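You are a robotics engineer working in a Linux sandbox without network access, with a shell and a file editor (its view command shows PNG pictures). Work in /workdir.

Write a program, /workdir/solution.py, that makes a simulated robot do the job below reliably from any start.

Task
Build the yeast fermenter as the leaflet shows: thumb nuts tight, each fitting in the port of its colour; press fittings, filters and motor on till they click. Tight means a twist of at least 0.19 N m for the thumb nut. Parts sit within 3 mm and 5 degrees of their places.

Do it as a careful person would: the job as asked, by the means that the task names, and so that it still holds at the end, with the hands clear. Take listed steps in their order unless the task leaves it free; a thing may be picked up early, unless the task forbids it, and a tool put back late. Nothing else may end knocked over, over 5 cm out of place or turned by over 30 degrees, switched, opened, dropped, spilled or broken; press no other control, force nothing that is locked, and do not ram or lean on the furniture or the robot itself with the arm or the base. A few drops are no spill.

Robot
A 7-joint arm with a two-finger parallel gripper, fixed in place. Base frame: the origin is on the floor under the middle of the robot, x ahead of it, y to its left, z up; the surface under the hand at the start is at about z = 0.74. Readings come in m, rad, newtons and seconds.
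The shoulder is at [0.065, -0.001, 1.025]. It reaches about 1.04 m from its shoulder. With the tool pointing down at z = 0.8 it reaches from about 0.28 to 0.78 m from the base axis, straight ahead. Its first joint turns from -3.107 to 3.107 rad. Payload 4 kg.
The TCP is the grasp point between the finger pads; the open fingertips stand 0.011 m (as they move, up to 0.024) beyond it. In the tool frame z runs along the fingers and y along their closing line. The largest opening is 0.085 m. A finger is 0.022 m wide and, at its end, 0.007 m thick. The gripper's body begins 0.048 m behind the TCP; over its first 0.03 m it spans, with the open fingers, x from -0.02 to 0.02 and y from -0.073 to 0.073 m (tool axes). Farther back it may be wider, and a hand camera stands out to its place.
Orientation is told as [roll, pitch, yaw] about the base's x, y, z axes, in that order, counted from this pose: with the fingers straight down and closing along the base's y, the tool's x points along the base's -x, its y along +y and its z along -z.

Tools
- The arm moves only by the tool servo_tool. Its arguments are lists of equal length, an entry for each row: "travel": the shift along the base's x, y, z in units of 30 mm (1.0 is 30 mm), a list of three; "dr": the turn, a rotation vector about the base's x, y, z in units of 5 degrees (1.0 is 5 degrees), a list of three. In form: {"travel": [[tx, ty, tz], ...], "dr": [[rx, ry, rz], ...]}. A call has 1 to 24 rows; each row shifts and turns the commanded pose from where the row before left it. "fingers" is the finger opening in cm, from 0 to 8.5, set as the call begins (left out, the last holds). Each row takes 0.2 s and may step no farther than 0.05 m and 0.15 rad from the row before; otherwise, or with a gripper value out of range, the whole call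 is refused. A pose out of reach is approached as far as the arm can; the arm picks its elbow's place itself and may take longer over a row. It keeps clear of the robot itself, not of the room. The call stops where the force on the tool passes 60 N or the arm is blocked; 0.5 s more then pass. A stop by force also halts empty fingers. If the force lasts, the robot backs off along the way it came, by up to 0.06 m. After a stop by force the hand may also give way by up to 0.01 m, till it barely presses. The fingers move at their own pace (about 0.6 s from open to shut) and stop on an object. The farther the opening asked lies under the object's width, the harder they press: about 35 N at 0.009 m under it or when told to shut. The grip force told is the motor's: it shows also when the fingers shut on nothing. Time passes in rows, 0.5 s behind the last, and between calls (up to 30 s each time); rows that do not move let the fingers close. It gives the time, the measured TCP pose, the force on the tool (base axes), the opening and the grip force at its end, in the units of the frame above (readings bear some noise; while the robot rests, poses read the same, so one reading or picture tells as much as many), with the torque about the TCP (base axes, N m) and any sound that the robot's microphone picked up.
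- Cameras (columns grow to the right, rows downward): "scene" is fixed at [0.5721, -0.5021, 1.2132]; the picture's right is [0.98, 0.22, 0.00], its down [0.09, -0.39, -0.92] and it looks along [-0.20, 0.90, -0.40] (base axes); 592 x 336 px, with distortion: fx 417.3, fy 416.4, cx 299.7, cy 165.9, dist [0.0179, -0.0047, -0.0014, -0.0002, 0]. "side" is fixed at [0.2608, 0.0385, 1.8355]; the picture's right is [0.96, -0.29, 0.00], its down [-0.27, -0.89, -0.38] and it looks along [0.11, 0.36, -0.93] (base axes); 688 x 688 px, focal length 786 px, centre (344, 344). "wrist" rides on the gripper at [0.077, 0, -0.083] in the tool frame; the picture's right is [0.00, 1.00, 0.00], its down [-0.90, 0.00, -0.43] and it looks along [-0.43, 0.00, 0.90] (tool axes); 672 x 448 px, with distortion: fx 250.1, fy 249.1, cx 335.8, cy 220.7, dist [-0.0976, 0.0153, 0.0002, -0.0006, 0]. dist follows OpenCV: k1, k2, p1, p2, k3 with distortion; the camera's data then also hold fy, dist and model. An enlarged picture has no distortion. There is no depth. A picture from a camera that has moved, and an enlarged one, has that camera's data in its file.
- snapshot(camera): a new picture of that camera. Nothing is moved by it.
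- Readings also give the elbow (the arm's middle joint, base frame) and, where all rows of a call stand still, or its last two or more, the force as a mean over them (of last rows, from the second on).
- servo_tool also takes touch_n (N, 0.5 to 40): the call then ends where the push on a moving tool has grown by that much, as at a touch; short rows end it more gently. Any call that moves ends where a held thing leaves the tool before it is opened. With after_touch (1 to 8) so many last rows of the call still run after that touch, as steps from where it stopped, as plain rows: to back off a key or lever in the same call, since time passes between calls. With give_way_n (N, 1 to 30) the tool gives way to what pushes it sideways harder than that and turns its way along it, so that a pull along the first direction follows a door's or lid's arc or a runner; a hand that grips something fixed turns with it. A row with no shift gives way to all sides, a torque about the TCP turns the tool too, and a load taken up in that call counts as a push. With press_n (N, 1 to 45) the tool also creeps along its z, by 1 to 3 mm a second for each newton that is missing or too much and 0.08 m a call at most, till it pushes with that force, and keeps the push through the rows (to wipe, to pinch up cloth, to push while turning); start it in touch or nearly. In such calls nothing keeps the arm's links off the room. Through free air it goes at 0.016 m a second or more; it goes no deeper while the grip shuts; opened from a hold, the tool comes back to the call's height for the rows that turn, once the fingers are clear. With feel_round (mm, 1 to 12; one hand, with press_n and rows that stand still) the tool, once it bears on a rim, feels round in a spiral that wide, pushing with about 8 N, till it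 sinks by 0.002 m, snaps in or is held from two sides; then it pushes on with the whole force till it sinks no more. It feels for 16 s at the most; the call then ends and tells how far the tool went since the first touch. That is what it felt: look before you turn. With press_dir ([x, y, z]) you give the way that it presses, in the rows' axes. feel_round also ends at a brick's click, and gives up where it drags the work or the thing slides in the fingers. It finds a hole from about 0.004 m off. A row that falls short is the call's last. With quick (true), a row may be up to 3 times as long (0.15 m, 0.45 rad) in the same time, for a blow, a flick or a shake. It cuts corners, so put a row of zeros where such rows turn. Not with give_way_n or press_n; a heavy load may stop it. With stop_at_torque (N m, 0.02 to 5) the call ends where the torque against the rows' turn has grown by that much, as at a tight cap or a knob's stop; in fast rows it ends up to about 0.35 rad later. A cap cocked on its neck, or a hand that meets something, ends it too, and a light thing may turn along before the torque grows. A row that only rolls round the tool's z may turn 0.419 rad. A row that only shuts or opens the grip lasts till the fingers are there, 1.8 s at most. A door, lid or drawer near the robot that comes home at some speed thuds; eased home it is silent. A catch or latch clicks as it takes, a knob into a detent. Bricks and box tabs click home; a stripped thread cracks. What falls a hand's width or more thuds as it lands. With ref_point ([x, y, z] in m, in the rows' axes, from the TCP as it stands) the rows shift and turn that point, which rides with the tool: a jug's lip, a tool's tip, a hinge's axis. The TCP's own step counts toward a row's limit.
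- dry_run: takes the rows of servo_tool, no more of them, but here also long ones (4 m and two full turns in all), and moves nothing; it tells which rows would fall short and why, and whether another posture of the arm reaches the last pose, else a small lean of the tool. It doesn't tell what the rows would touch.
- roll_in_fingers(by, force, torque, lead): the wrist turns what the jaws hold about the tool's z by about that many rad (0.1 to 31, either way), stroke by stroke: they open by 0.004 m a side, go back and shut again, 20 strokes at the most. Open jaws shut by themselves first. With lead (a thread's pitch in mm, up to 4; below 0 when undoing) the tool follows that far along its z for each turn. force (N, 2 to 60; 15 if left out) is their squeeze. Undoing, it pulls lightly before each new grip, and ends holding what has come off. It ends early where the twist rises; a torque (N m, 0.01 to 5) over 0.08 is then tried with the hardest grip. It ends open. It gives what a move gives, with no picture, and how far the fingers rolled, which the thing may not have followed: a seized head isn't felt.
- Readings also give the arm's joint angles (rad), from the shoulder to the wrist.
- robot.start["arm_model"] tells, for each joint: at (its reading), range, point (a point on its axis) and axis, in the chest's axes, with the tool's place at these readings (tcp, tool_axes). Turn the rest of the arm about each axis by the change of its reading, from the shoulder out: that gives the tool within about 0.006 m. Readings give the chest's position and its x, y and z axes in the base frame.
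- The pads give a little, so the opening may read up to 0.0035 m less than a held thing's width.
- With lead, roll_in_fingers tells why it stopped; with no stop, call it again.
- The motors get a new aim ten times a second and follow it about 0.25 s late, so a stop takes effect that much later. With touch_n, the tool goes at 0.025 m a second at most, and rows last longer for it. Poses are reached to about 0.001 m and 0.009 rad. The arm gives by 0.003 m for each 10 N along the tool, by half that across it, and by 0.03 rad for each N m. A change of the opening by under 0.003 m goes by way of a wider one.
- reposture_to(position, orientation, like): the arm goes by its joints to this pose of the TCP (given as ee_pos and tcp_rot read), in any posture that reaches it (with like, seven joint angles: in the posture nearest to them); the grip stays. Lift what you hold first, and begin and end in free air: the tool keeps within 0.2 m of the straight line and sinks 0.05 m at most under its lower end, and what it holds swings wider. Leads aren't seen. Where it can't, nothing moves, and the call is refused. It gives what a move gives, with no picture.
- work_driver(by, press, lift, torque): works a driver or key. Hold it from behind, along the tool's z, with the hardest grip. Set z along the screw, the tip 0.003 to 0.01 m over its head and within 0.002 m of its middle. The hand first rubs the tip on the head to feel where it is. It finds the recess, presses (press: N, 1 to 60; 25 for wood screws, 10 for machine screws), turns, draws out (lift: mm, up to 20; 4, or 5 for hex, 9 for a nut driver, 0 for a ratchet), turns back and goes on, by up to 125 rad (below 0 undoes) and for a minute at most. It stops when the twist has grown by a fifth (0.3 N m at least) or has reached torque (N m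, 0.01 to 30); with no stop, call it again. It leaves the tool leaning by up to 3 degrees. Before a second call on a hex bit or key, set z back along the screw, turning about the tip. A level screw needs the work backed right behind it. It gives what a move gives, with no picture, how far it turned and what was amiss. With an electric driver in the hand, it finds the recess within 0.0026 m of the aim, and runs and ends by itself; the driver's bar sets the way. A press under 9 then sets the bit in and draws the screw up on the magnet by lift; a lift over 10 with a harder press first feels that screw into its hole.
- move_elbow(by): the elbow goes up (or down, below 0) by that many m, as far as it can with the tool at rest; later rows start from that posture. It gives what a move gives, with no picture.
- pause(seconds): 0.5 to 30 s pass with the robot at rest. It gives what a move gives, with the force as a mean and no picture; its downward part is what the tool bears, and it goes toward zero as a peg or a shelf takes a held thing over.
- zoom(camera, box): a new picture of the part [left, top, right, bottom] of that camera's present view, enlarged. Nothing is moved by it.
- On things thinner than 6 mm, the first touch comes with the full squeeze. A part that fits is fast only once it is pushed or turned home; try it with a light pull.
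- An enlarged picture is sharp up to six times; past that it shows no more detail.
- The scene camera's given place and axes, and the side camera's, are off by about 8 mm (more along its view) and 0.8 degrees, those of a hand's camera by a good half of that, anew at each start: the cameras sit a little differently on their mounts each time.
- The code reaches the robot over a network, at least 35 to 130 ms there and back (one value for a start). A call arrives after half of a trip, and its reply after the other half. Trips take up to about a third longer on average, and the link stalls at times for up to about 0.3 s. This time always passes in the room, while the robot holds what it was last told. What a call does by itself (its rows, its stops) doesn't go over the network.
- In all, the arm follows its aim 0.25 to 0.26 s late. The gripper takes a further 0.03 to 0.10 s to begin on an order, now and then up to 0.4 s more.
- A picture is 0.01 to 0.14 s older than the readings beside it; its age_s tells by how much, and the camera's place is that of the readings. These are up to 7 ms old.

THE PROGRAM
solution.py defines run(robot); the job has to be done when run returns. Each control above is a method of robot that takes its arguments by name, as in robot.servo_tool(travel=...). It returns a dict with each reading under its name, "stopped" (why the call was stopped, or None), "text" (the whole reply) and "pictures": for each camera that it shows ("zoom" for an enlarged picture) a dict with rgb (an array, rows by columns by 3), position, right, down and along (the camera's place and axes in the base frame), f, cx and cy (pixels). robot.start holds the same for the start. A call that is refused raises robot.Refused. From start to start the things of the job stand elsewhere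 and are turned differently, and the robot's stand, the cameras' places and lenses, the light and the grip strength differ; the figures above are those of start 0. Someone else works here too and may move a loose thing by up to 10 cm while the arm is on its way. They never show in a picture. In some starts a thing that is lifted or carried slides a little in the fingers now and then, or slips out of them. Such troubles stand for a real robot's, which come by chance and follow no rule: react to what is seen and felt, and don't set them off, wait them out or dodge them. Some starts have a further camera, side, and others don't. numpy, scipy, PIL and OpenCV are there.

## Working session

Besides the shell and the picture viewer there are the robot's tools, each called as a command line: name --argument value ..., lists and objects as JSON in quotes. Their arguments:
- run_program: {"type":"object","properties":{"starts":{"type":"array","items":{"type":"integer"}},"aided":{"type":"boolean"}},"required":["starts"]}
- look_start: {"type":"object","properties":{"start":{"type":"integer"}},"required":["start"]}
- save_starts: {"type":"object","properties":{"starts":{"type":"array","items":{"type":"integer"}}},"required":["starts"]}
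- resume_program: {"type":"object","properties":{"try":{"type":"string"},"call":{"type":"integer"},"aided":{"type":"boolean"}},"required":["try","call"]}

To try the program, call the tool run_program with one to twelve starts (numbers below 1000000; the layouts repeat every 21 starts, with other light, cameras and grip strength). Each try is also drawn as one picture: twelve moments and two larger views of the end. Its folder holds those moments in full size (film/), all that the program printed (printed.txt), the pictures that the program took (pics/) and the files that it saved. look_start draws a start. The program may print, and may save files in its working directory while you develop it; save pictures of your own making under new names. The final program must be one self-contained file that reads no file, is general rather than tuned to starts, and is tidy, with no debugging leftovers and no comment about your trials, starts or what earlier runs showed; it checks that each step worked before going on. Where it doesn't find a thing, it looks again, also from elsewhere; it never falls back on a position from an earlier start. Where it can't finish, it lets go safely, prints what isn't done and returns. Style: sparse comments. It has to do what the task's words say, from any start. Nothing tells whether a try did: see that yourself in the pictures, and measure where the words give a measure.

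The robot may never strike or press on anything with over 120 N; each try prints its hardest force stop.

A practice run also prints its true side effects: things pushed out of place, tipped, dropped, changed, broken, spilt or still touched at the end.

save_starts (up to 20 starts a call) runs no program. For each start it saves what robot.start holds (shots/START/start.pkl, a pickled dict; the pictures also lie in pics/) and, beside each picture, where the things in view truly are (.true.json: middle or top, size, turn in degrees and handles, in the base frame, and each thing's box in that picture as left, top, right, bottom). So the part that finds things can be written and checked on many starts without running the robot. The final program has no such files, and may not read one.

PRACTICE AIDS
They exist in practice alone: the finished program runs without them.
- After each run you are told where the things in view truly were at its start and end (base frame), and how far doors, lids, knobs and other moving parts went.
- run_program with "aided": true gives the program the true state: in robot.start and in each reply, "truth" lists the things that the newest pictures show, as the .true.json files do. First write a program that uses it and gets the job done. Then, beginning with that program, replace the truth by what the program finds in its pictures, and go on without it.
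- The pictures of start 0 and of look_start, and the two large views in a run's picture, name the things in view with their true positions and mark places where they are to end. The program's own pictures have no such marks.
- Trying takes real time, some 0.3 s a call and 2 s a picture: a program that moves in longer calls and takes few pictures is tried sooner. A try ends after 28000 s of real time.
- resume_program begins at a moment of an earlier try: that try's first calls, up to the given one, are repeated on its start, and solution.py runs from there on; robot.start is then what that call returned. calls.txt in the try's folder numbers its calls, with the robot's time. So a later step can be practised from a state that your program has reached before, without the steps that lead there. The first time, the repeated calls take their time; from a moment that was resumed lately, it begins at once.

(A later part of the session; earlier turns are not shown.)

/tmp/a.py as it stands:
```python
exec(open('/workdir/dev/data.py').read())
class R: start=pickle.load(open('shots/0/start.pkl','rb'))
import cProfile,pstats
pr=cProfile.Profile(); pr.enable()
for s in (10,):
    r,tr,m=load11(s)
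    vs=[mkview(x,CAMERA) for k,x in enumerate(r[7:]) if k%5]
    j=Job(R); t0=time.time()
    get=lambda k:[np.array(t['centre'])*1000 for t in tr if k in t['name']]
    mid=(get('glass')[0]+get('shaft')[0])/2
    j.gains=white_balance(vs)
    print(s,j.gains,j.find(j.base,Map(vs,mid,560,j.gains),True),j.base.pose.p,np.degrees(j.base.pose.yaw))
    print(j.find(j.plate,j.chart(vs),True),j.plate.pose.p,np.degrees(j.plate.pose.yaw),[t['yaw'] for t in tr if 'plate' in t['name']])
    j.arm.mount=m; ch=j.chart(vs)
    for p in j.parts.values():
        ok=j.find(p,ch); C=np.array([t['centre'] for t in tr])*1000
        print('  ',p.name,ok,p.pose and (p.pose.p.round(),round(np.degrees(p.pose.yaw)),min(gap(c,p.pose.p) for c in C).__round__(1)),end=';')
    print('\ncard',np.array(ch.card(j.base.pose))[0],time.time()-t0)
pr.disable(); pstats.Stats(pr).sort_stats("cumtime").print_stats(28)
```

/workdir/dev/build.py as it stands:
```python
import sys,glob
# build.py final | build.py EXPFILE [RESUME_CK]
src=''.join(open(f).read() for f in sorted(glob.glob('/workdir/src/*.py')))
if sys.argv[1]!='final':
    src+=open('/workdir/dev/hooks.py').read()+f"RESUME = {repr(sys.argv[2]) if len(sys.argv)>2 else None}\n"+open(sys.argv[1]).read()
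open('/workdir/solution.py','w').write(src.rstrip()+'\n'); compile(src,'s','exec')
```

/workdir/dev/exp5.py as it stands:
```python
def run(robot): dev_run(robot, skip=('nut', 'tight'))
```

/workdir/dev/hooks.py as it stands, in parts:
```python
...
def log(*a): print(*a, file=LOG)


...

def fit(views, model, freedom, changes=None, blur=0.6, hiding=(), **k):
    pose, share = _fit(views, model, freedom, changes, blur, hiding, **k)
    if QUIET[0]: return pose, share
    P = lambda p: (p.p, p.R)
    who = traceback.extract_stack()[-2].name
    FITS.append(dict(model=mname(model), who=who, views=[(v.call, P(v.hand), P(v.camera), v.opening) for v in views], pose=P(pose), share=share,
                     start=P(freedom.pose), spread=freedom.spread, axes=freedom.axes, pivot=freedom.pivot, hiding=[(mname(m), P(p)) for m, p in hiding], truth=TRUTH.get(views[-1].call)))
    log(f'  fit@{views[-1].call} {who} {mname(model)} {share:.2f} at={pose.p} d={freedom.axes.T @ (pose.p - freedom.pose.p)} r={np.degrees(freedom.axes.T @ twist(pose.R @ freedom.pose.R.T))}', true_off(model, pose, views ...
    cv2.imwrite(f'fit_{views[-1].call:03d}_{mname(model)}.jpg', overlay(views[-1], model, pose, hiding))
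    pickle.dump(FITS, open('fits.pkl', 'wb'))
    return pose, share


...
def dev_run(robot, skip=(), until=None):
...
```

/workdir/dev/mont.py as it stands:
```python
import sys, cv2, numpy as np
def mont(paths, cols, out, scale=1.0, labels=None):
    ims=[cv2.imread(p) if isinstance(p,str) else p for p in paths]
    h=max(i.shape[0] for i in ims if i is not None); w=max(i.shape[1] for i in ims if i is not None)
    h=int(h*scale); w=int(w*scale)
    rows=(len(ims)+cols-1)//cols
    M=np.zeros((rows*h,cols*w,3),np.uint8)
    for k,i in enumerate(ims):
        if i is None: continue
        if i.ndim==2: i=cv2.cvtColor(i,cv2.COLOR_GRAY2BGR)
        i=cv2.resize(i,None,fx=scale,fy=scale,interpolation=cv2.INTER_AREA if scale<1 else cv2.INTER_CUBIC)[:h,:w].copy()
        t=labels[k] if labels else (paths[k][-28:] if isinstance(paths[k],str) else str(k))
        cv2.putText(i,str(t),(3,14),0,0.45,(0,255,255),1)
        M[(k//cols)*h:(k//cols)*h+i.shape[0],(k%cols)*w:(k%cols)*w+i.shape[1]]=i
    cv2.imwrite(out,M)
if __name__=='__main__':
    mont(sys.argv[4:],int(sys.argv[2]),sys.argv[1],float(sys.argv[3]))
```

```bash
cd /workdir && sed -i 's/,True),/,8.0),/g' /tmp/a.py && python3 /tmp/a.py | head -26 | awk 'NR<5{print} NR>=5{print substr($0,1,100)}'
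```

```text
10 [0.85 0.95 1.01] True [380.78 465.75 740.  ] 71.96527177896401
True [135.51 515.65 740.  ] -48.4440695485714 [-49.0]
   base True (array([382., 467., 740.]), 70, 161.3);   head plate True (array([135., 518., 740.]), -49, 11.4);   gasket True (array([-14., 625., 740.]), 0, 0.3);   cage True (array([124., 766., 740.]), 31, 0.4);   glass True (array([279., 656., 740.]), 0, 0.3);   motor True (array([672.,  44., 740.]), 0, 207.8);   yellow probe True (array([720., 319., 762.]), 0, 0.6);   green probe True (array([681., 351., 762.]), 0, 0.4);   red probe True (array([642., 382., 762.]), 0, 0.2);   sparger True (array([759., 288., 752.]), 0, 0.6);   orange filter True (array([547.,  42., 748.]), 0, 99.8);   blue filter True (array([508.,  81., 748.]), 0, 44.9);   lower impeller True (array([434., 155., 748.]), 15, 0.8);   upper impeller True (array([919.,  -7., 740.]), 28, 336.5);   plug True (array([598., 228., 750.]), 0, 55.5);   spacer True (array([476., 113., 748.]), 0, 0.2);   condenser True (array([550., 254., 750.]), 0, 0.7);   shaft True (array([501., 280., 744.]), 0, 0.3);   nut 1 True (array([600., 472., 740.]), 0, 0.3);   nut 2 True (array([211., 357., 740.]), 0, 0.3);   nut 3 True (array([401., 627., 740.]), 0, 0.7);
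card [184.76 493.1  187.26 574.35  10.   777.8 ] 41.059632301330566
         1189530 function calls (1180542 primitive calls) in 41.272 seconds

   Ordered by: cumulative time
   List reduced from 420 to 28 due to restriction <28>

   ncalls  tottime  percall  cumtime  percall filename:lineno(function)
       23    0.002    0.000   40.565    1.764 <string>:979(find)
       64    0.001    0.000   25.595    0.400 <string>:983(<genexpr>)
       25    0.040    0.002   25.595    1.024 <string>:762(candidates)
       22    0.096    0.004   25.484    1.158 <string>:745(scores)
       52    1.856    0.036   22.391    0.431 <string>:717(layer)
       41    0.009    0.000   14.968    0.365 <string>:965(examine)
     1989    3.267    0.002    9.679    0.005 <string>:295(shows)
       86    0.134    0.002    9.082    0.106 <string>:363(scores)
       41    0.006    0.000    8.829    0.215 <string>:409(fit)
      307    0.058    0.000    7.925    0.026 <string>:304(outline)
       19    0.001    0.000    7.004    0.369 <string>:735(colour)
      648    0.951    0.001    6.062    0.009 <string>:260(edge_directions)
      307    0.059    0.000    6.021    0.020 <string>:149(edges)
       41    0.015    0.000    5.619    0.137 <string>:939(facing)
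10245/1351    0.011    0.000    5.185    0.004 {built-in method builtins.max}
       82    0.001    0.000    5.180    0.063 <string>:418(<genexpr>)
```

```bash
cd /workdir && python3 dev/build.py dev/exp5.py
```

```text
(no output)
```

run_program --starts '[0,2,4,6,9,12]' --aided true

```text
start 0: the program ran to its end; ended at 9 s after 5 calls; force stops 0; side effects: none; picture: runs/012_start0/film.png
truly, at the start (base frame, m): stirrer shaft middle [0.497, 0.311, 0.811], turned -17.0 degrees; impeller middle [0.44, 0.197, 0.755], turned -40.0 degrees; impeller middle [0.502, 0.146, 0.755], turned -40.0 degrees; spacer sleeve middle [0.548, 0.108, 0.762], turned -40.0 degrees; glass cylinder middle [0.264, 0.624, 0.8], turned 78.0 degrees; baffle cage middle [0.12, 0.773, 0.79], turned -152.0 degrees; rim gasket middle [-0.019, 0.613, 0.746], turned 8.0 degrees; head plate middle [0.129, 0.486, 0.754], turned -45.0 degrees; thumb nut middle [0.381, 0.279, 0.748], turned 121.0 degrees; thumb nut middle [0.218, 0.37, 0.748], turned -42.0 degrees; thumb nut middle [0.052, 0.401, 0.748], turned -41.0 degrees; acidity probe middle [0.57, 0.494, 0.829], turned -44.0 degrees; oxygen probe middle [0.606, 0.459, 0.829], turned -44.0 degrees; temperature probe middle [0.642, 0.424, 0.829], turned -44.0 degrees; sparger tube middle [0.677, 0.389, 0.829], turned -44.0 degrees; condenser middle [0.549, 0.294, 0.792], turned -17.0 degrees
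truly, at the end (base frame, m): stirrer shaft middle [0.497, 0.311, 0.811], turned -17.0 degrees; impeller middle [0.44, 0.197, 0.755], turned -40.0 degrees; impeller middle [0.502, 0.146, 0.755], turned -40.0 degrees; spacer sleeve middle [0.548, 0.108, 0.762], turned -40.0 degrees; glass cylinder middle [0.264, 0.624, 0.8], turned 78.0 degrees; baffle cage middle [0.12, 0.773, 0.79], turned -152.0 degrees; rim gasket middle [-0.019, 0.613, 0.746], turned 8.0 degrees; head plate middle [0.129, 0.486, 0.754], turned -45.0 degrees; thumb nut middle [0.381, 0.279, 0.748], turned 121.0 degrees; thumb nut middle [0.218, 0.37, 0.748], turned -42.0 degrees; thumb nut middle [0.052, 0.401, 0.748], turned -41.0 degrees; acidity probe middle [0.57, 0.494, 0.829], turned -44.0 degrees; oxygen probe middle [0.606, 0.459, 0.829], turned -44.0 degrees; temperature probe middle [0.642, 0.424, 0.829], turned -44.0 degrees; sparger tube middle [0.677, 0.389, 0.829], turned -44.0 degrees; condenser middle [0.549, 0.294, 0.792], turned -17.0 degrees
CRASH at finding the parts  part.hiding(pose, sunk), 1)
                  ~~~^^^^^^^^^^^^^^^^^^^^^^^^^^^^^^^^^^^^^^^^^^^^^^^^^^^^^^^^^^^^^^^^^^^^^^^^^^^^
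TypeError: fit() takes from 3 to 6 positional arguments but 7 were given
 14s cpu 4 []

start 2: the program ran to its end; ended at 9 s after 5 calls; force stops 0; side effects: none; picture: runs/012_start2/film.png
truly, at the start (base frame, m): stirrer shaft middle [0.542, 0.279, 0.811], turned -37.0 degrees; impeller middle [0.466, 0.202, 0.755], turned -45.0 degrees; impeller middle [0.523, 0.146, 0.755], turned -45.0 degrees; spacer sleeve middle [0.565, 0.103, 0.762], turned -45.0 degrees; glass cylinder middle [0.345, 0.643, 0.8], turned 135.0 degrees; baffle cage middle [0.223, 0.733, 0.79], turned -56.0 degrees; rim gasket middle [0.069, 0.622, 0.746], turned -46.0 degrees; head plate middle [0.223, 0.485, 0.754], turned -39.0 degrees; thumb nut middle [0.378, 0.154, 0.748], turned 79.0 degrees; thumb nut middle [0.373, 0.543, 0.748], turned 50.0 degrees; thumb nut middle [0.381, 0.236, 0.748], turned -78.0 degrees; acidity probe middle [0.624, 0.366, 0.829], turned -44.0 degrees; oxygen probe middle [0.66, 0.331, 0.829], turned -44.0 degrees; temperature probe middle [0.696, 0.296, 0.829], turned -44.0 degrees; sparger tube middle [0.731, 0.261, 0.829], turned -44.0 degrees; condenser middle [0.586, 0.246, 0.792], turned -37.0 degrees
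truly, at the end (base frame, m): stirrer shaft middle [0.542, 0.279, 0.811], turned -37.0 degrees; impeller middle [0.466, 0.202, 0.755], turned -45.0 degrees; impeller middle [0.523, 0.146, 0.755], turned -45.0 degrees; spacer sleeve middle [0.565, 0.103, 0.762], turned -45.0 degrees; glass cylinder middle [0.345, 0.643, 0.8], turned 135.0 degrees; baffle cage middle [0.223, 0.733, 0.79], turned -56.0 degrees; rim gasket middle [0.069, 0.622, 0.746], turned -46.0 degrees; head plate middle [0.223, 0.485, 0.754], turned -39.0 degrees; thumb nut middle [0.378, 0.154, 0.748], turned 79.0 degrees; thumb nut middle [0.373, 0.543, 0.748], turned 50.0 degrees; thumb nut middle [0.381, 0.236, 0.748], turned -78.0 degrees; acidity probe middle [0.624, 0.366, 0.829], turned -44.0 degrees; oxygen probe middle [0.66, 0.331, 0.829], turned -44.0 degrees; temperature probe middle [0.696, 0.296, 0.829], turned -44.0 degrees; sparger tube middle [0.731, 0.261, 0.829], turned -44.0 degrees; condenser middle [0.586, 0.246, 0.792], turned -37.0 degrees
CRASH at finding the parts  part.hiding(pose, sunk), 1)
                  ~~~^^^^^^^^^^^^^^^^^^^^^^^^^^^^^^^^^^^^^^^^^^^^^^^^^^^^^^^^^^^^^^^^^^^^^^^^^^^^
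TypeError: fit() takes from 3 to 6 positional arguments but 7 were given
 13s cpu 4 []

start 4: the program ran to its end; ended at 9 s after 5 calls; force stops 0; side effects: none; picture: runs/012_start4/film.png
truly, at the start (base frame, m): stirrer shaft middle [0.548, 0.219, 0.811], turned -45.0 degrees; impeller middle [0.46, 0.085, 0.755], turned -43.0 degrees; impeller middle [0.518, 0.031, 0.755], turned -43.0 degrees; spacer sleeve middle [0.562, -0.01, 0.762], turned -43.0 degrees; glass cylinder middle [0.332, 0.566, 0.8], turned -21.0 degrees; baffle cage middle [0.197, 0.666, 0.79], turned -123.0 degrees; rim gasket middle [0.059, 0.502, 0.746], turned 140.0 degrees; head plate middle [0.222, 0.381, 0.754], turned -46.0 degrees; thumb nut middle [0.358, 0.224, 0.748], turned 51.0 degrees; thumb nut middle [0.416, 0.164, 0.748], turned 44.0 degrees; thumb nut middle [0.363, 0.143, 0.748], turned -121.0 degrees; acidity probe middle [0.685, 0.21, 0.829], turned -47.0 degrees; oxygen probe middle [0.719, 0.174, 0.829], turned -47.0 degrees; temperature probe middle [0.753, 0.137, 0.829], turned -47.0 degrees; sparger tube middle [0.788, 0.101, 0.829], turned -47.0 degrees; condenser middle [0.587, 0.18, 0.792], turned -45.0 degrees
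truly, at the end (base frame, m): stirrer shaft middle [0.548, 0.219, 0.811], turned -45.0 degrees; impeller middle [0.46, 0.085, 0.755], turned -43.0 degrees; impeller middle [0.518, 0.031, 0.755], turned -43.0 degrees; spacer sleeve middle [0.562, -0.01, 0.762], turned -43.0 degrees; glass cylinder middle [0.332, 0.566, 0.8], turned -21.0 degrees; baffle cage middle [0.197, 0.666, 0.79], turned -123.0 degrees; rim gasket middle [0.059, 0.502, 0.746], turned 140.0 degrees; head plate middle [0.222, 0.381, 0.754], turned -46.0 degrees; thumb nut middle [0.358, 0.224, 0.748], turned 51.0 degrees; thumb nut middle [0.416, 0.164, 0.748], turned 44.0 degrees; thumb nut middle [0.363, 0.143, 0.748], turned -121.0 degrees; acidity probe middle [0.685, 0.21, 0.829], turned -47.0 degrees; oxygen probe middle [0.719, 0.174, 0.829], turned -47.0 degrees; temperature probe middle [0.753, 0.137, 0.829], turned -47.0 degrees; sparger tube middle [0.788, 0.101, 0.829], turned -47.0 degrees; condenser middle [0.587, 0.18, 0.792], turned -45.0 degrees
CRASH at finding the parts  part.hiding(pose, sunk), 1)
                  ~~~^^^^^^^^^^^^^^^^^^^^^^^^^^^^^^^^^^^^^^^^^^^^^^^^^^^^^^^^^^^^^^^^^^^^^^^^^^^^
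TypeError: fit() takes from 3 to 6 positional arguments but 7 were given
 14s cpu 4 []

start 6: the program ran to its end; ended at 10 s after 7 calls; force stops 0; side effects: none; picture: runs/012_start6/film.png
truly, at the start (base frame, m): stirrer shaft middle [0.43, 0.286, 0.811], turned -47.0 degrees; impeller middle [0.305, 0.266, 0.755], turned -54.0 degrees; impeller middle [0.351, 0.201, 0.755], turned -54.0 degrees; spacer sleeve middle [0.386, 0.152, 0.762], turned -54.0 degrees; glass cylinder middle [0.222, 0.641, 0.8], turned 55.0 degrees; baffle cage middle [0.14, 0.766, 0.79], turned 43.0 degrees; rim gasket middle [-0.016, 0.609, 0.746], turned 135.0 degrees; head plate middle [0.119, 0.503, 0.754], turned -39.0 degrees; thumb nut middle [0.092, 0.359, 0.748], turned -86.0 degrees; thumb nut middle [0.231, 0.318, 0.748], turned 151.0 degrees; thumb nut middle [0.193, 0.368, 0.748], turned 83.0 degrees; acidity probe middle [0.632, 0.392, 0.829], turned -76.0 degrees; oxygen probe middle [0.644, 0.343, 0.829], turned -76.0 degrees; temperature probe middle [0.656, 0.295, 0.829], turned -76.0 degrees; sparger tube middle [0.669, 0.246, 0.829], turned -76.0 degrees; condenser middle [0.467, 0.245, 0.792], turned -47.0 degrees
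truly, at the end (base frame, m): stirrer shaft middle [0.43, 0.286, 0.811], turned -47.0 degrees; impeller middle [0.305, 0.266, 0.755], turned -54.0 degrees; impeller middle [0.351, 0.201, 0.755], turned -54.0 degrees; spacer sleeve middle [0.386, 0.152, 0.762], turned -54.0 degrees; glass cylinder middle [0.222, 0.641, 0.8], turned 55.0 degrees; baffle cage middle [0.14, 0.766, 0.79], turned 43.0 degrees; rim gasket middle [-0.016, 0.609, 0.746], turned 135.0 degrees; head plate middle [0.119, 0.503, 0.754], turned -39.0 degrees; thumb nut middle [0.092, 0.359, 0.748], turned -86.0 degrees; thumb nut middle [0.231, 0.318, 0.748], turned 151.0 degrees; thumb nut middle [0.193, 0.368, 0.748], turned 83.0 degrees; acidity probe middle [0.632, 0.392, 0.829], turned -76.0 degrees; oxygen probe middle [0.644, 0.343, 0.829], turned -76.0 degrees; temperature probe middle [0.656, 0.295, 0.829], turned -76.0 degrees; sparger tube middle [0.669, 0.246, 0.829], turned -76.0 degrees; condenser middle [0.467, 0.245, 0.792], turned -47.0 degrees
CRASH at finding the parts  part.hiding(pose, sunk), 1)
                  ~~~^^^^^^^^^^^^^^^^^^^^^^^^^^^^^^^^^^^^^^^^^^^^^^^^^^^^^^^^^^^^^^^^^^^^^^^^^^^^
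TypeError: fit() takes from 3 to 6 positional arguments but 7 were given
 16s cpu 4 []

start 9: the program ran to its end; ended at 10 s after 5 calls; force stops 0; side effects: none; picture: runs/012_start9/film.png
truly, at the start (base frame, m): stirrer shaft middle [0.457, -0.134, 0.811], turned -97.0 degrees; impeller middle [0.365, -0.115, 0.755], turned -90.0 degrees; impeller middle [0.365, -0.195, 0.755], turned -90.0 degrees; spacer sleeve middle [0.365, -0.255, 0.762], turned -90.0 degrees; glass cylinder middle [0.603, 0.269, 0.8], turned 55.0 degrees; baffle cage middle [0.511, 0.471, 0.79], turned 64.0 degrees; rim gasket middle [0.345, 0.438, 0.746], turned -91.0 degrees; head plate middle [0.403, 0.255, 0.754], turned -92.0 degrees; thumb nut middle [0.274, 0.19, 0.748], turned -44.0 degrees; thumb nut middle [0.365, 0.05, 0.748], turned -53.0 degrees; thumb nut middle [0.373, -0.013, 0.748], turned -105.0 degrees; acidity probe middle [0.581, -0.096, 0.829], turned -62.0 degrees; oxygen probe middle [0.605, -0.14, 0.829], turned -62.0 degrees; temperature probe middle [0.629, -0.184, 0.829], turned -62.0 degrees; sparger tube middle [0.653, -0.228, 0.829], turned -62.0 degrees; condenser middle [0.45, -0.188, 0.792], turned -97.0 degrees
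truly, at the end (base frame, m): stirrer shaft middle [0.457, -0.134, 0.811], turned -97.0 degrees; impeller middle [0.365, -0.115, 0.755], turned -90.0 degrees; impeller middle [0.365, -0.195, 0.755], turned -90.0 degrees; spacer sleeve middle [0.365, -0.255, 0.762], turned -90.0 degrees; glass cylinder middle [0.603, 0.269, 0.8], turned 55.0 degrees; baffle cage middle [0.511, 0.471, 0.79], turned 64.0 degrees; rim gasket middle [0.345, 0.438, 0.746], turned -91.0 degrees; head plate middle [0.403, 0.255, 0.754], turned -92.0 degrees; thumb nut middle [0.274, 0.19, 0.748], turned -44.0 degrees; thumb nut middle [0.365, 0.05, 0.748], turned -53.0 degrees; thumb nut middle [0.373, -0.013, 0.748], turned -105.0 degrees; acidity probe middle [0.581, -0.096, 0.829], turned -62.0 degrees; oxygen probe middle [0.605, -0.14, 0.829], turned -62.0 degrees; temperature probe middle [0.629, -0.184, 0.829], turned -62.0 degrees; sparger tube middle [0.653, -0.228, 0.829], turned -62.0 degrees; condenser middle [0.45, -0.188, 0.792], turned -97.0 degrees
CRASH at finding the parts  part.hiding(pose, sunk), 1)
                  ~~~^^^^^^^^^^^^^^^^^^^^^^^^^^^^^^^^^^^^^^^^^^^^^^^^^^^^^^^^^^^^^^^^^^^^^^^^^^^^
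TypeError: fit() takes from 3 to 6 positional arguments but 7 were given
 15s cpu 4 []

start 12: the program ran to its end; ended at 12 s after 5 calls; force stops 0; side effects: none; picture: runs/012_start12/film.png
truly, at the start (base frame, m): stirrer shaft middle [0.466, -0.041, 0.811], turned -85.0 degrees; impeller middle [0.383, -0.08, 0.755], turned -100.0 degrees; impeller middle [0.369, -0.159, 0.755], turned -100.0 degrees; spacer sleeve middle [0.359, -0.218, 0.762], turned -100.0 degrees; glass cylinder middle [0.564, 0.32, 0.8], turned 15.0 degrees; baffle cage middle [0.611, 0.5, 0.79], turned 124.0 degrees; rim gasket middle [0.397, 0.508, 0.746], turned -158.0 degrees; head plate middle [0.351, 0.316, 0.754], turned -99.0 degrees; thumb nut middle [0.314, 0.164, 0.748], turned -165.0 degrees; thumb nut middle [0.308, 0.049, 0.748], turned -107.0 degrees; thumb nut middle [0.31, 0.116, 0.748], turned -93.0 degrees; acidity probe middle [0.566, -0.072, 0.829], turned -93.0 degrees; oxygen probe middle [0.564, -0.122, 0.829], turned -93.0 degrees; temperature probe middle [0.562, -0.172, 0.829], turned -93.0 degrees; sparger tube middle [0.56, -0.222, 0.829], turned -93.0 degrees; condenser middle [0.471, -0.096, 0.792], turned -85.0 degrees
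truly, at the end (base frame, m): stirrer shaft middle [0.466, -0.041, 0.811], turned -85.0 degrees; impeller middle [0.383, -0.08, 0.755], turned -100.0 degrees; impeller middle [0.369, -0.159, 0.755], turned -100.0 degrees; spacer sleeve middle [0.359, -0.218, 0.762], turned -100.0 degrees; glass cylinder middle [0.564, 0.32, 0.8], turned 15.0 degrees; baffle cage middle [0.611, 0.5, 0.79], turned 124.0 degrees; rim gasket middle [0.397, 0.508, 0.746], turned -158.0 degrees; head plate middle [0.351, 0.316, 0.754], turned -99.0 degrees; thumb nut middle [0.314, 0.164, 0.748], turned -165.0 degrees; thumb nut middle [0.308, 0.049, 0.748], turned -107.0 degrees; thumb nut middle [0.31, 0.116, 0.748], turned -93.0 degrees; acidity probe middle [0.566, -0.072, 0.829], turned -93.0 degrees; oxygen probe middle [0.564, -0.122, 0.829], turned -93.0 degrees; temperature probe middle [0.562, -0.172, 0.829], turned -93.0 degrees; sparger tube middle [0.56, -0.222, 0.829], turned -93.0 degrees; condenser middle [0.471, -0.096, 0.792], turned -85.0 degrees
CRASH at finding the parts  part.hiding(pose, sunk), 1)
                  ~~~^^^^^^^^^^^^^^^^^^^^^^^^^^^^^^^^^^^^^^^^^^^^^^^^^^^^^^^^^^^^^^^^^^^^^^^^^^^^
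TypeError: fit() takes from 3 to 6 positional arguments but 7 were given
 16s cpu 4 []
```

```bash
cd /workdir && sed -i 's/^def fit(views, model, freedom, changes=None, blur=0.6, hiding=(), \*\*k):/def fit(views, model, freedom, changes=None, blur=0.6, hiding=(), *a, **k):/; s/_fit(views, model, freedom, changes, blur, hiding, \*\*k)/_fit(views, model, freedom, changes, blur, hiding, *a, **k)/' dev/hooks.py && python3 dev/build.py dev/exp5.py && cut -c1-220 runs/012_start6/log.txt | head -5
```

```text
== 0 finding the parts
  #1 REFUSED reposture_to it found no way there; nothing moved
  #2 t=7/8 servo14 {'fingers': 8.5} p=[62.9, 376.2, 1140.2] F=[-0.2, -0.3, 0.3] T=[0.02, 0.05, 0.04] w=85.5/0 j3,7=-1.7,-0.2  
  #3 t=8/9 move_0 {'by': 0.3} p=[62.8, 376.2, 1140.3] F=[0.1, -0.1, 0.6] T=[-0.01, 0.0, 0.03] w=85.5/0 j3,7=-1.7,-0.2  ['out of reach, approached as far as the arm can: row 1']
  #4 t=9/10 servo1  p=[61.5, 375.5, 1142.1] F=[-0.7, 0.4, 1.1] T=[-0.01, 0.0, 0.0] w=85.5/0 j3,7=-1.7,-0.2  
```

run_program --starts '[2]' --aided true

```text
start 2: the program ran to its end; ended at 331 s after 204 calls; force stops 0; side effects: ferm glass is still touched; ferm gasket is still touched; picture: runs/013_start2/film.png
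truly, at the start (base frame, m): stirrer shaft middle [0.542, 0.279, 0.811], turned -37.0 degrees; impeller middle [0.466, 0.202, 0.755], turned -45.0 degrees; impeller middle [0.523, 0.146, 0.755], turned -45.0 degrees; spacer sleeve middle [0.565, 0.103, 0.762], turned -45.0 degrees; glass cylinder middle [0.345, 0.643, 0.8], turned 135.0 degrees; baffle cage middle [0.223, 0.733, 0.79], turned -56.0 degrees; rim gasket middle [0.069, 0.622, 0.746], turned -46.0 degrees; head plate middle [0.223, 0.485, 0.754], turned -39.0 degrees; thumb nut middle [0.378, 0.154, 0.748], turned 79.0 degrees; thumb nut middle [0.373, 0.543, 0.748], turned 50.0 degrees; thumb nut middle [0.381, 0.236, 0.748], turned -78.0 degrees; acidity probe middle [0.624, 0.366, 0.829], turned -44.0 degrees; oxygen probe middle [0.66, 0.331, 0.829], turned -44.0 degrees; temperature probe middle [0.696, 0.296, 0.829], turned -44.0 degrees; sparger tube middle [0.731, 0.261, 0.829], turned -44.0 degrees; condenser middle [0.586, 0.246, 0.792], turned -37.0 degrees
truly, at the end (base frame, m): stirrer shaft middle [0.453, 0.396, 0.837], turned -22.0 degrees; impeller middle [0.452, 0.396, 0.811], turned 13.0 degrees; impeller middle [0.452, 0.396, 0.853], turned 14.0 degrees; spacer sleeve middle [0.453, 0.396, 0.832], turned 47.0 degrees; glass cylinder middle [0.453, 0.396, 0.822], turned 90.0 degrees; baffle cage middle [0.453, 0.395, 0.82], turned 137.0 degrees; rim gasket middle [0.452, 0.397, 0.887], turned -90.0 degrees; head plate middle [0.223, 0.485, 0.754], turned -39.0 degrees; thumb nut middle [0.378, 0.154, 0.748], turned 79.0 degrees; thumb nut middle [0.373, 0.543, 0.748], turned 50.0 degrees; thumb nut middle [0.381, 0.236, 0.748], turned -78.0 degrees; acidity probe middle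 [0.624, 0.366, 0.829], turned -44.0 degrees; oxygen probe middle [0.66, 0.331, 0.829], turned -44.0 degrees; temperature probe middle [0.696, 0.296, 0.829], turned -44.0 degrees; sparger tube middle [0.731, 0.261, 0.829], turned -44.0 degrees; condenser middle [0.586, 0.246, 0.792], turned -37.0 degrees
GAVE UP at gasket 669s cpu 63 ['#147 the cage does not go down', '#154 the cage does not go down', '#175 the gasket does not go down', '#182 the gasket does not go down', '#190 the gasket does not go down']
```

```bash
cd /workdir && L=runs/013_start2/log.txt; grep -n -E '^ (find|calib)' $L | cut -c1-110; grep examine $L | awk '{printf "%s %s %s; ", $2,$3,$4}' | sed 's/\[[^;]*//g'; echo; sed -n '/measure_base/,/== .* gasket/p' $L | grep -v '^  #' | cut -c1-190; head -4 $L | cut -c1-200
```

```text
6: find base (True, (array([451.11, 393.14, 740.  ]), -45))
24: find head plate (True, (array([213.72, 475.46, 740.  ]), -39))
37: calibrate (True, array([ 0.59, -1.52, -1.5 ]))
39: find base (True, (array([452.45, 396.1 , 740.  ]), -160))
41: find gasket (True, (array([ 68.81, 621.73, 740.  ]), 0))
43: find cage (True, (array([222.95, 732.26, 740.  ]), 34))
45: find glass (True, (array([344.65, 643.18, 740.  ]), 0))
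47: find motor (True, (array([577.85, -32.74, 740.  ]), 0))
49: find yellow probe (True, (array([695.55, 296.16, 762.  ]), 0))
51: find green probe (True, (array([659.57, 330.9 , 762.  ]), 0))
53: find red probe (True, (array([623.64, 365.73, 762.  ]), 0))
55: find sparger (True, (array([731.41, 261.36, 752.  ]), 0))
57: find orange filter (True, (array([635.31,  32.32, 748.  ]), 0))
59: find blue filter (True, (array([596.3 ,  71.49, 748.  ]), 0))
61: find lower impeller (True, (array([466.02, 202.4 , 748.  ]), 15))
71: find upper impeller (True, (array([522.31, 145.79, 748.  ]), 15))
73: find plug (True, (array([630.05, 213.02, 750.  ]), 0))
75: find spacer (True, (array([564.7 , 103.25, 748.  ]), 0))
77: find condenser (True, (array([586.23, 246.21, 750.  ]), 0))
79: find shaft (True, (array([541.92, 279.37, 744.  ]), 0))
81: find nut 1 (True, (array([380.96, 235.77, 740.  ]), 0))
83: find nut 2 (True, (array([372.46, 543.3 , 740.  ]), 0))
85: find nut 3 (True, (array([378.  , 154.24, 740.  ]), 0))
base 1.69 ; head plate 1.40; base 1.41 ; gasket 2.66 ; cage 1.69 ; glass 2.15 ; motor 1.64 ; yellow probe 1.67; green probe 1.65; red probe 1.60; sparger 1.45 ; orange filter 1.46; blue filter 1.38; lower impeller 1.26; upper impeller 1.17; upper impeller 0.64; upper impeller 0.72; upper impeller 0.92; upper impeller 0.70; upper impeller 0.31; upper impeller 0.79; upper impeller 0.73; upper impeller 0.79; plug 1.44 ; spacer 1.53 ; condenser 1.38 ; shaft 1.52 ; nut 1 2.02; nut 2 1.85; nut 3 1.90; 
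== 0 finding the parts
  #1 t=6/5 repos0  p=[205.9, 345.8, 1140.7] F=[1.2, -0.6, -0.4] T=[0.0, -0.03, -0.01] w=85.3/0 j3,7=-0.0,0.0  
  #2 t=8/7 servo3 {'fingers': 8.5} p=[205.7, 347.0, 1141.7] F=[-0.6, -0.9, -0.1] T=[-0.03, 0.01, 0.0] w=85.3/0 j3,7=-0.0,0.0  
  #3 t=9/8 servo2  p=[205.7, 346.9, 1141.7] F=[-0.31, 0.3, 0.01] T=[-0.02, 0.0, 0.0] w=85.3/0 j3,7=-0.0,0.0  
```

```bash
cd /workdir && L=runs/013_start2/log.txt; sed -n '86,$p' $L | sed '/== .* cage/,$d' | grep -v '^  #' | cut -c1-170; sed -n '/== .* cage/,$p' $L | sed 's/the push on the tool[^[]*/PUSH /; s/ T=\[[^]]*\]//; s/t=[0-9\/]* //' | cut -c1-160 | head -62
```

```text
  fit@64 <genexpr> BASE 0.73 at=[452.41 396.04 739.89] d=[-0.04 -0.06 -0.11] r=[0.   0.   0.04] 
  fit@64 <genexpr> BASE 0.82 at=[452.43 396.03 739.85] d=[-0.02 -0.07 -0.15] r=[0. 0. 0.] 
  fit@64 <genexpr> BASE 0.67 at=[452.39 396.04 739.88] d=[-0.06 -0.05 -0.12] r=[0.   0.   0.16] 
  fit@64 <genexpr> BASE 0.61 at=[452.4  396.04 739.93] d=[-0.05 -0.06 -0.07] r=[ 0.    0.   -3.45] 
  fit@64 <genexpr> BASE 0.74 at=[452.42 396.02 739.89] d=[-0.03 -0.07 -0.11] r=[ 0.    0.   -0.07] 
== 64 shaft
 choose shaft roll=-0.0 tilt=0 room=21.7 reach=148
  fit@66 measure SHAFT 0.87 at=[541.97 278.91 744.1 ] d=[ 0.06 -0.45  0.1 ] r=[0. 0. 0.] err=[-0.03 -0.09  0.6 ] ttilt=0
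 choose roll=-0.0 tilt=0 room=30.0 reach=141
  fit@72 measure_held SHAFT 0.85 at=[452.88 395.26 811.81] d=[-0.17  0.29 -0.49] r=[ 0.1   0.29 -0.  ] err=[-0.58 -0.06 -0.69] ttilt=0
 lower 0.0 miss=[ 0.12 -0.27] lean=0.1
  fit@77 measure SHAFT 0.88 at=[452.04 395.81 770.35] d=[-0.39 -0.21  0.85] r=[0. 0. 0.] err=[ 0.04 -0.19  0.85] ttilt=0
== 77 lower impeller
 choose lower impeller roll=-0.7 tilt=0 room=29.1 reach=202
  fit@79 measure IMPELLER 0.77 at=[466.85 202.35 748.75] d=[ 0.83 -0.04  0.75] r=[ 0.  0. -0.] err=[0.85 0.35 0.75] ttilt=0
 choose roll=-0.0 tilt=0 room=9.6 reach=151
  fit@85 measure_held IMPELLER 0.83 at=[450.66 396.21 918.29] d=[ 0.74 -0.17  0.24] r=[-0.28  0.34  0.31] err=[0.65 1.15 0.29] ttilt=1
 lower 38.5 miss=[-0.3   0.43] lean=0.3
  fit@91 measure IMPELLER 0.86 at=[452.76 396.39 804.43] d=[0.33 0.36 0.93] r=[ 0.    0.   -1.76] err=[-0.24  0.39  0.43] ttilt=0
== 91 spacer
 choose spacer roll=-1.0 tilt=0 room=22.3 reach=208
  fit@93 measure SPACER 0.93 at=[564.76 103.21 747.71] d=[ 0.06 -0.03 -0.29] r=[0. 0. 0.] err=[-0.24  0.21 -0.29] ttilt=0
 choose roll=-0.0 tilt=0 room=10.8 reach=149
  fit@99 measure_held SPACER 0.77 at=[451.01 397.36 917.37] d=[ 0.55 -0.11  0.27] r=[-0.03  0.08  0.  ] err=[-0.99 -0.63 -0.63] ttilt=0
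 lower 22.3 miss=[-0.33 -0.02] lean=0.2
  fit@104 measure SPACER 0.86 at=[452.35 395.77 816.76] d=[-0.08 -0.26 -0.74] r=[0. 0. 0.] err=[-0.65 -0.23 -1.24] ttilt=0
== 104 upper impeller
 choose upper impeller roll=-0.6 tilt=0 room=30.0 reach=233
  fit@106 measure IMPELLER 0.81 at=[524.   145.68 748.85] d=[ 1.69 -0.1   0.85] r=[0.   0.   0.27] err=[ 1.   -0.32  0.85] ttilt=0
 choose roll=-0.0 tilt=0 room=11.6 reach=150
  fit@112 measure_held IMPELLER 0.83 at=[450.4  397.86 918.51] d=[ 0.87 -0.14  0.17] r=[-0.23  0.66  0.24] err=[0.38 0.79 0.51] ttilt=1
 lower 1.4 miss=[-0.25 -0.51] lean=0.1
  fit@119 measure IMPELLER 0.85 at=[452.48 396.05 846.36] d=[0.05 0.02 0.86] r=[ 0.   -0.   -0.46] err=[0.48 0.05 0.36] ttilt=0
== 119 glass
 choose glass roll=0.3 tilt=0 room=30.0 reach=30
  fit@121 measure GLASS 0.46 at=[344.64 643.17 739.89] d=[-0.   -0.01 -0.11] r=[0. 0. 0.] err=[-0.36  0.17 -0.11] ttilt=0
 choose roll=-0.1 tilt=0 room=7.8 reach=143
  fit@127 measure_held GLASS 0.72 at=[452.58 398.05 915.16] d=[-0.32 -1.23 -0.68] r=[-0.39 -0.07  0.46] err=[-0.28 -0.32 -0.84] ttilt=0
 lower -0.6 miss=[ 0.34 -1.75] lean=0.1
  fit@133 measure GLASS 0.68 at=[452.44 394.56 762.14] d=[ 0.01 -1.46 -0.16] r=[0. 0. 0.] err=[-0.56  0.56  0.14] ttilt=0
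== 133 cage
 choose cage roll=1.3 tilroom=30.0 reach=15
  #134 servo21 {'fingers': 2.1} p=[197.0, 685.6, 893.1] F=[0.2, 0.0, -0.6] w=20.6/0 j3,7=-0.3,1.2  
  fit@135 measure CAGE 0.78 at=[222.82 732.65 740.19] d=[-0.13  0.39  0.19] r=[0.  0.  0.2] err=[-0.18 -0.35  0.19] ttilt=0
  #136 servo1  p=[197.1, 686.9, 869.4] F=[-0.3, 0.7, 1.5] w=20.6/0 j3,7=-0.3,1.2  
  #137 servo1 {'touch_n': 8} p=[196.4, 686.5, 847.7] F=[1.2, -0.7, 0.2] w=20.6/0 j3,7=-0.3,1.2  
  #138 servo1 {'fingers': 0.0} p=[196.5, 686.6, 848.1] F=[0.13, 0.1, -0.05] w=3.8/29 j3,7=-0.3,1.2  
  #139 servo1  p=[196.5, 686.1, 862.1] F=[0.4, -0.4, -1.7] w=3.8/28 j3,7=-0.3,1.2  
 choose roll=-1.1 tilroom=19.4 reach=93
  #140 servo24  p=[413.4, 497.5, 1032.3] F=[0.1, -0.4, -1.6] w=3.8/29 j3,7=-0.0,-0.7  
  #141 servo8  p=[470.0, 447.4, 1024.2] F=[0.4, 0.3, -0.9] w=3.8/28 j3,7=0.1,-1.1  
  fit@142 measure_held CAGE 0.59 at=[455.63 397.38 914.78] d=[-2.46 -1.12 -1.7 ] r=[-0.54  0.1   0.68] err=[-0.5   0.1  -1.22] ttilt=0
  #143 servo2  p=[468.0, 447.8, 1014.4] F=[-1.1, 0.3, -1.0] w=3.8/28 j3,7=0.1,-1.1  
  #144 servo2  p=[468.3, 446.0, 1014.3] F=[0.5, 0.9, -1.0] w=3.8/28 j3,7=0.1,-1.1  
  #145 servo2  p=[468.3, 447.2, 1014.0] F=[-0.4, 0.2, -0.7] w=3.8/28 j3,7=0.1,-1.1  
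  #146 servo3 {'touch_n': 6} p=[468.7, 447.8, 986.2] F=[0.1, 0.2, 0.0] w=3.8/28 j3,7=0.1,-1.1 stopped in row 2: the force on the tool changed by as much as was 
 lower 107.3 miss=[0.47 0.98] lean=0.3
  fit@147 measure_held CAGE 0.62 at=[453.08 396.93 878.7 ] d=[-0.29  0.09  1.39] r=[0.21 0.03 0.26] err=[0.33 0.25 0.7 ] ttilt=0
TROUBLE the cage does not go down
  #148 servo3  p=[469.4, 448.6, 1036.1] F=[0.8, -1.1, -1.5] w=3.8/28 j3,7=0.1,-1.1  
 choose roll=-1.1 tilroom=20.9 reach=92
  #149 servo5  p=[468.2, 445.9, 1023.7] F=[0.0, -0.7, -0.7] w=3.8/29 j3,7=0.1,-1.1  
  fit@150 measure_held CAGE 0.64 at=[453.59 395.62 915.75] d=[-0.02 -0.23 -0.15] r=[-0.16  0.02  0.04] err=[ 0.34 -0.35  0.75] ttilt=0
  #151 servo2  p=[467.8, 445.9, 1012.2] F=[-0.4, 0.2, -0.9] w=3.8/28 j3,7=0.1,-1.1  
  #152 servo2  p=[466.8, 445.7, 1012.3] F=[-1.0, -0.3, -0.2] w=3.8/28 j3,7=0.1,-1.1  
  #153 servo3 {'touch_n': 6} p=[467.1, 447.2, 986.1] F=[-0.5, -0.5, 0.0] w=3.8/28 j3,7=0.1,-1.1 stopped in row 2: the force on the tool changed by as much as wa
 lower 108.2 miss=[-0.    0.76] lean=0.3
  fit@154 measure_held CAGE 0.64 at=[451.97 396.5  878.64] d=[0.31 0.5  0.46] r=[ 0.34 -0.23 -0.01] err=[ 0.04 -0.22  0.64] ttilt=0
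TROUBLE the cage does not go down
  #155 servo3  p=[467.1, 446.3, 1036.2] F=[0.3, 0.0, -1.9] w=3.8/29 j3,7=0.1,-1.1  
 choose roll=-1.1 tilroom=20.6 reach=94
  #156 servo5  p=[467.8, 445.1, 1022.7] F=[-0.2, 0.2, -1.1] w=3.8/28 j3,7=0.1,-1.1  
  fit@157 measure_held CAGE 0.63 at=[452.27 396.15 914.25] d=[-0.03 -0.38 -0.43] r=[-0.26  0.04  0.04] err=[ 0.28 -0.37  0.24] ttilt=1
  #158 servo2  p=[468.0, 444.6, 1012.0] F=[0.1, -0.3, -1.3] w=3.8/29 j3,7=0.1,-1.1  
  #159 servo3 {'touch_n': 6} p=[467.3, 443.7, 907.3] F=[0.3, 0.7, -1.6] w=3.8/29 j3,7=0.1,-1.1  
 lower 29.2 miss=[-0.46 -2.21] lean=0.1
  #160 servo1 {'fingers': 2.1} p=[467.4, 443.8, 907.8] F=[-0.17, 0.29, -0.36] w=20.9/0 j3,7=0.1,-1.1  
  #161 servo3  p=[467.1, 444.1, 951.0] F=[0.5, -0.1, 0.2] w=20.9/0 j3,7=0.1,-1.1  
  fit@162 measure CAGE 0.55 at=[451.91 394.99 769.23] d=[-0.52 -1.04 -0.77] r=[0.   0.   4.27] err=[-1.09 -0.01 -0.77] ttilt=0
== 162 gasket
 choose gasket roll=-0.1 tilroom=30.0 reach=101
  #163 servo16 {'fingers': 2.75} p=[6.0, 620.5, 804.9] F=[0.3, 0.5, -0.4] w=28.3/0 j3,7=-0.3,-0.3  
  fit@164 measure GASKET 0.72 at=[ 69.14 621.81 739.76] d=[ 0.33  0.09 -0.24] r=[0. 0. 0.] err=[ 0.14 -0.19 -0.24] ttilt=0
  #165 servo1  p=[6.7, 621.3, 779.0] F=[-0.1, 0.3, -0.6] w=28.3/0 j3,7=-0.3,-0.3  
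  #166 servo1 {'touch_n': 8} p=[7.7, 620.5, 765.4] F=[-0.1, -0.6, -0.3] w=28.3/0 j3,7=-0.3,-0.3  
  #167 servo1 {'fingers': 0.0} p=[7.8, 620.3, 765.1] F=[0.22, 0.0, -0.07] w=10.0/32 j3,7=-0.3,-0.3  
  #168 servo1  p=[7.5, 620.9, 780.8] F=[0.1, 0.0, -1.0] w=10.0/32 j3,7=-0.3,-0.3  
 choose roll=-0.1 tilroom=16.5 reach=139
  #169 servo23  p=[408.8, 434.9, 940.9] F=[-0.2, 0.0, -1.1] w=10.0/32 j3,7=-0.2,-0.2  
  fit@170 measure_held GASKET 0.65 at=[450.45 391.93 915.95] d=[2.36 0.02 0.71] r=[ 0.42 -0.16 -2.17] err=[ 0.48 -0.03 -0.05] ttilt=0
  #171 servo2  p=[410.3, 435.7, 930.1] F=[-0.6, -1.0, -0.1] w=10.0/32 j3,7=-0.2,-0.2  
  #172 servo2  p=[412.2, 439.7, 930.1] F=[-0.5, -0.7, 0.4] w=10.0/32 j3,7=-0.2,-0.2  
  #173 servo2  p=[411.1, 439.2, 930.0] F=[-0.3, 0.1, -0.7] w=10.0/32 j3,7=-0.2,-0.2  
  #174 servo1 {'touch_n': 6} p=[410.3, 439.7, 906.4] F=[-0.8, -0.3, 0.6] w=10.0/32 j3,7=-0.2,-0.2 stopped in row 1: the force on the tool changed by as much as 
 lower 7.8 miss=[-0.94  0.49] lean=0.3
  fit@175 measure_held GASKET 0.68 at=[451.46 396.51 881.51] d=[0.1  0.02 0.56] r=[ 0.84 -0.09 -0.1 ] err=[-0.56 -0.44 -0.49] ttilt=0
TROUBLE the gasket does not go down
  #176 servo3  p=[410.9, 440.7, 956.4] F=[-0.4, 0.4, -0.1] w=10.0/32 j3,7=-0.2,-0.2  
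 choose roll=-0.1 tilroom=15.9 reach=140
  #177 servo5  p=[409.8, 436.8, 940.1] F=[0.5, 0.5, 0.0] w=10.0/32 j3,7=-0.2,-0.1  
  fit@178 measure_held GASKET 0.69 at=[453.16 396.09 914.77] d=[-0.03  0.01  0.01] r=[0.21 0.   0.02] err=[ 0.15  0.11 -0.23] ttilt=0
  #179 servo2  p=[410.4, 436.1, 929.7] F=[0.4, -0.5, -0.3] w=10.0/32 j3,7=-0.2,-0.1  
```

```bash
cd /workdir && L=runs/013_start2/log.txt; sed -n '/#179/,$p' $L | grep -E 'lower|fit@' | cut -c1-150; python3 dev/mont.py /tmp/o.png 2 1 runs/013_start2/fit_{164,175,147,162}_*.jpg
```

```text
 lower 7.8 miss=[-0.43 -0.18] lean=0.4
  fit@182 measure_held GASKET 0.71 at=[451.97 395.91 881.11] d=[-0.03 -0.02  0.12] r=[ 0.1  -0.01 -0.  ] err=[-0.05 -0.06 -0.89] ttilt=0
  fit@185 measure_held GASKET 0.67 at=[451.76 398.1  914.43] d=[0.03 0.06 0.08] r=[-0.06 -0.03 -0.04] err=[-0.25  0.07 -0.57] ttilt=1
 lower 7.5 miss=[ 0.27 -0.5 ] lean=0.3
  fit@190 measure_held GASKET 0.72 at=[452.71 395.53 880.82] d=[-0.04  0.    0.07] r=[0.21 0.09 0.02] err=[-0.33 -0.49 -0.18] ttilt=0
  fit@193 measure_held GASKET 0.68 at=[452.79 396.26 915.18] d=[0.01 0.03 0.42] r=[-0.57  0.17  0.02] err=[-0.16 -0.8   0.18] ttilt=0
 lower 8.0 miss=[0.3  0.07] lean=0.4
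  fit@196 measure_held GASKET 0.71 at=[452.73 396.09 880.84] d=[ 0.04  0.06 -0.36] r=[ 0.71 -0.41 -0.09] err=[-0.25  0.15 -0.16] ttilt=0
  fit@199 measure_held GASKET 0.68 at=[452.28 395.07 915.47] d=[-0.07 -0.08  0.11] r=[0.02 0.18 0.03] err=[ 0.25 -0.94 -0.53] ttilt=0
 lower 7.6 miss=[-0.01  0.17] lean=0.2
  fit@204 measure_held GASKET 0.68 at=[452.53 396.11 880.98] d=[0.06 0.13 0.08] r=[-0.08 -0.16 -0.04] err=[ 0.51 -0.89 -0.02] ttilt=0
```

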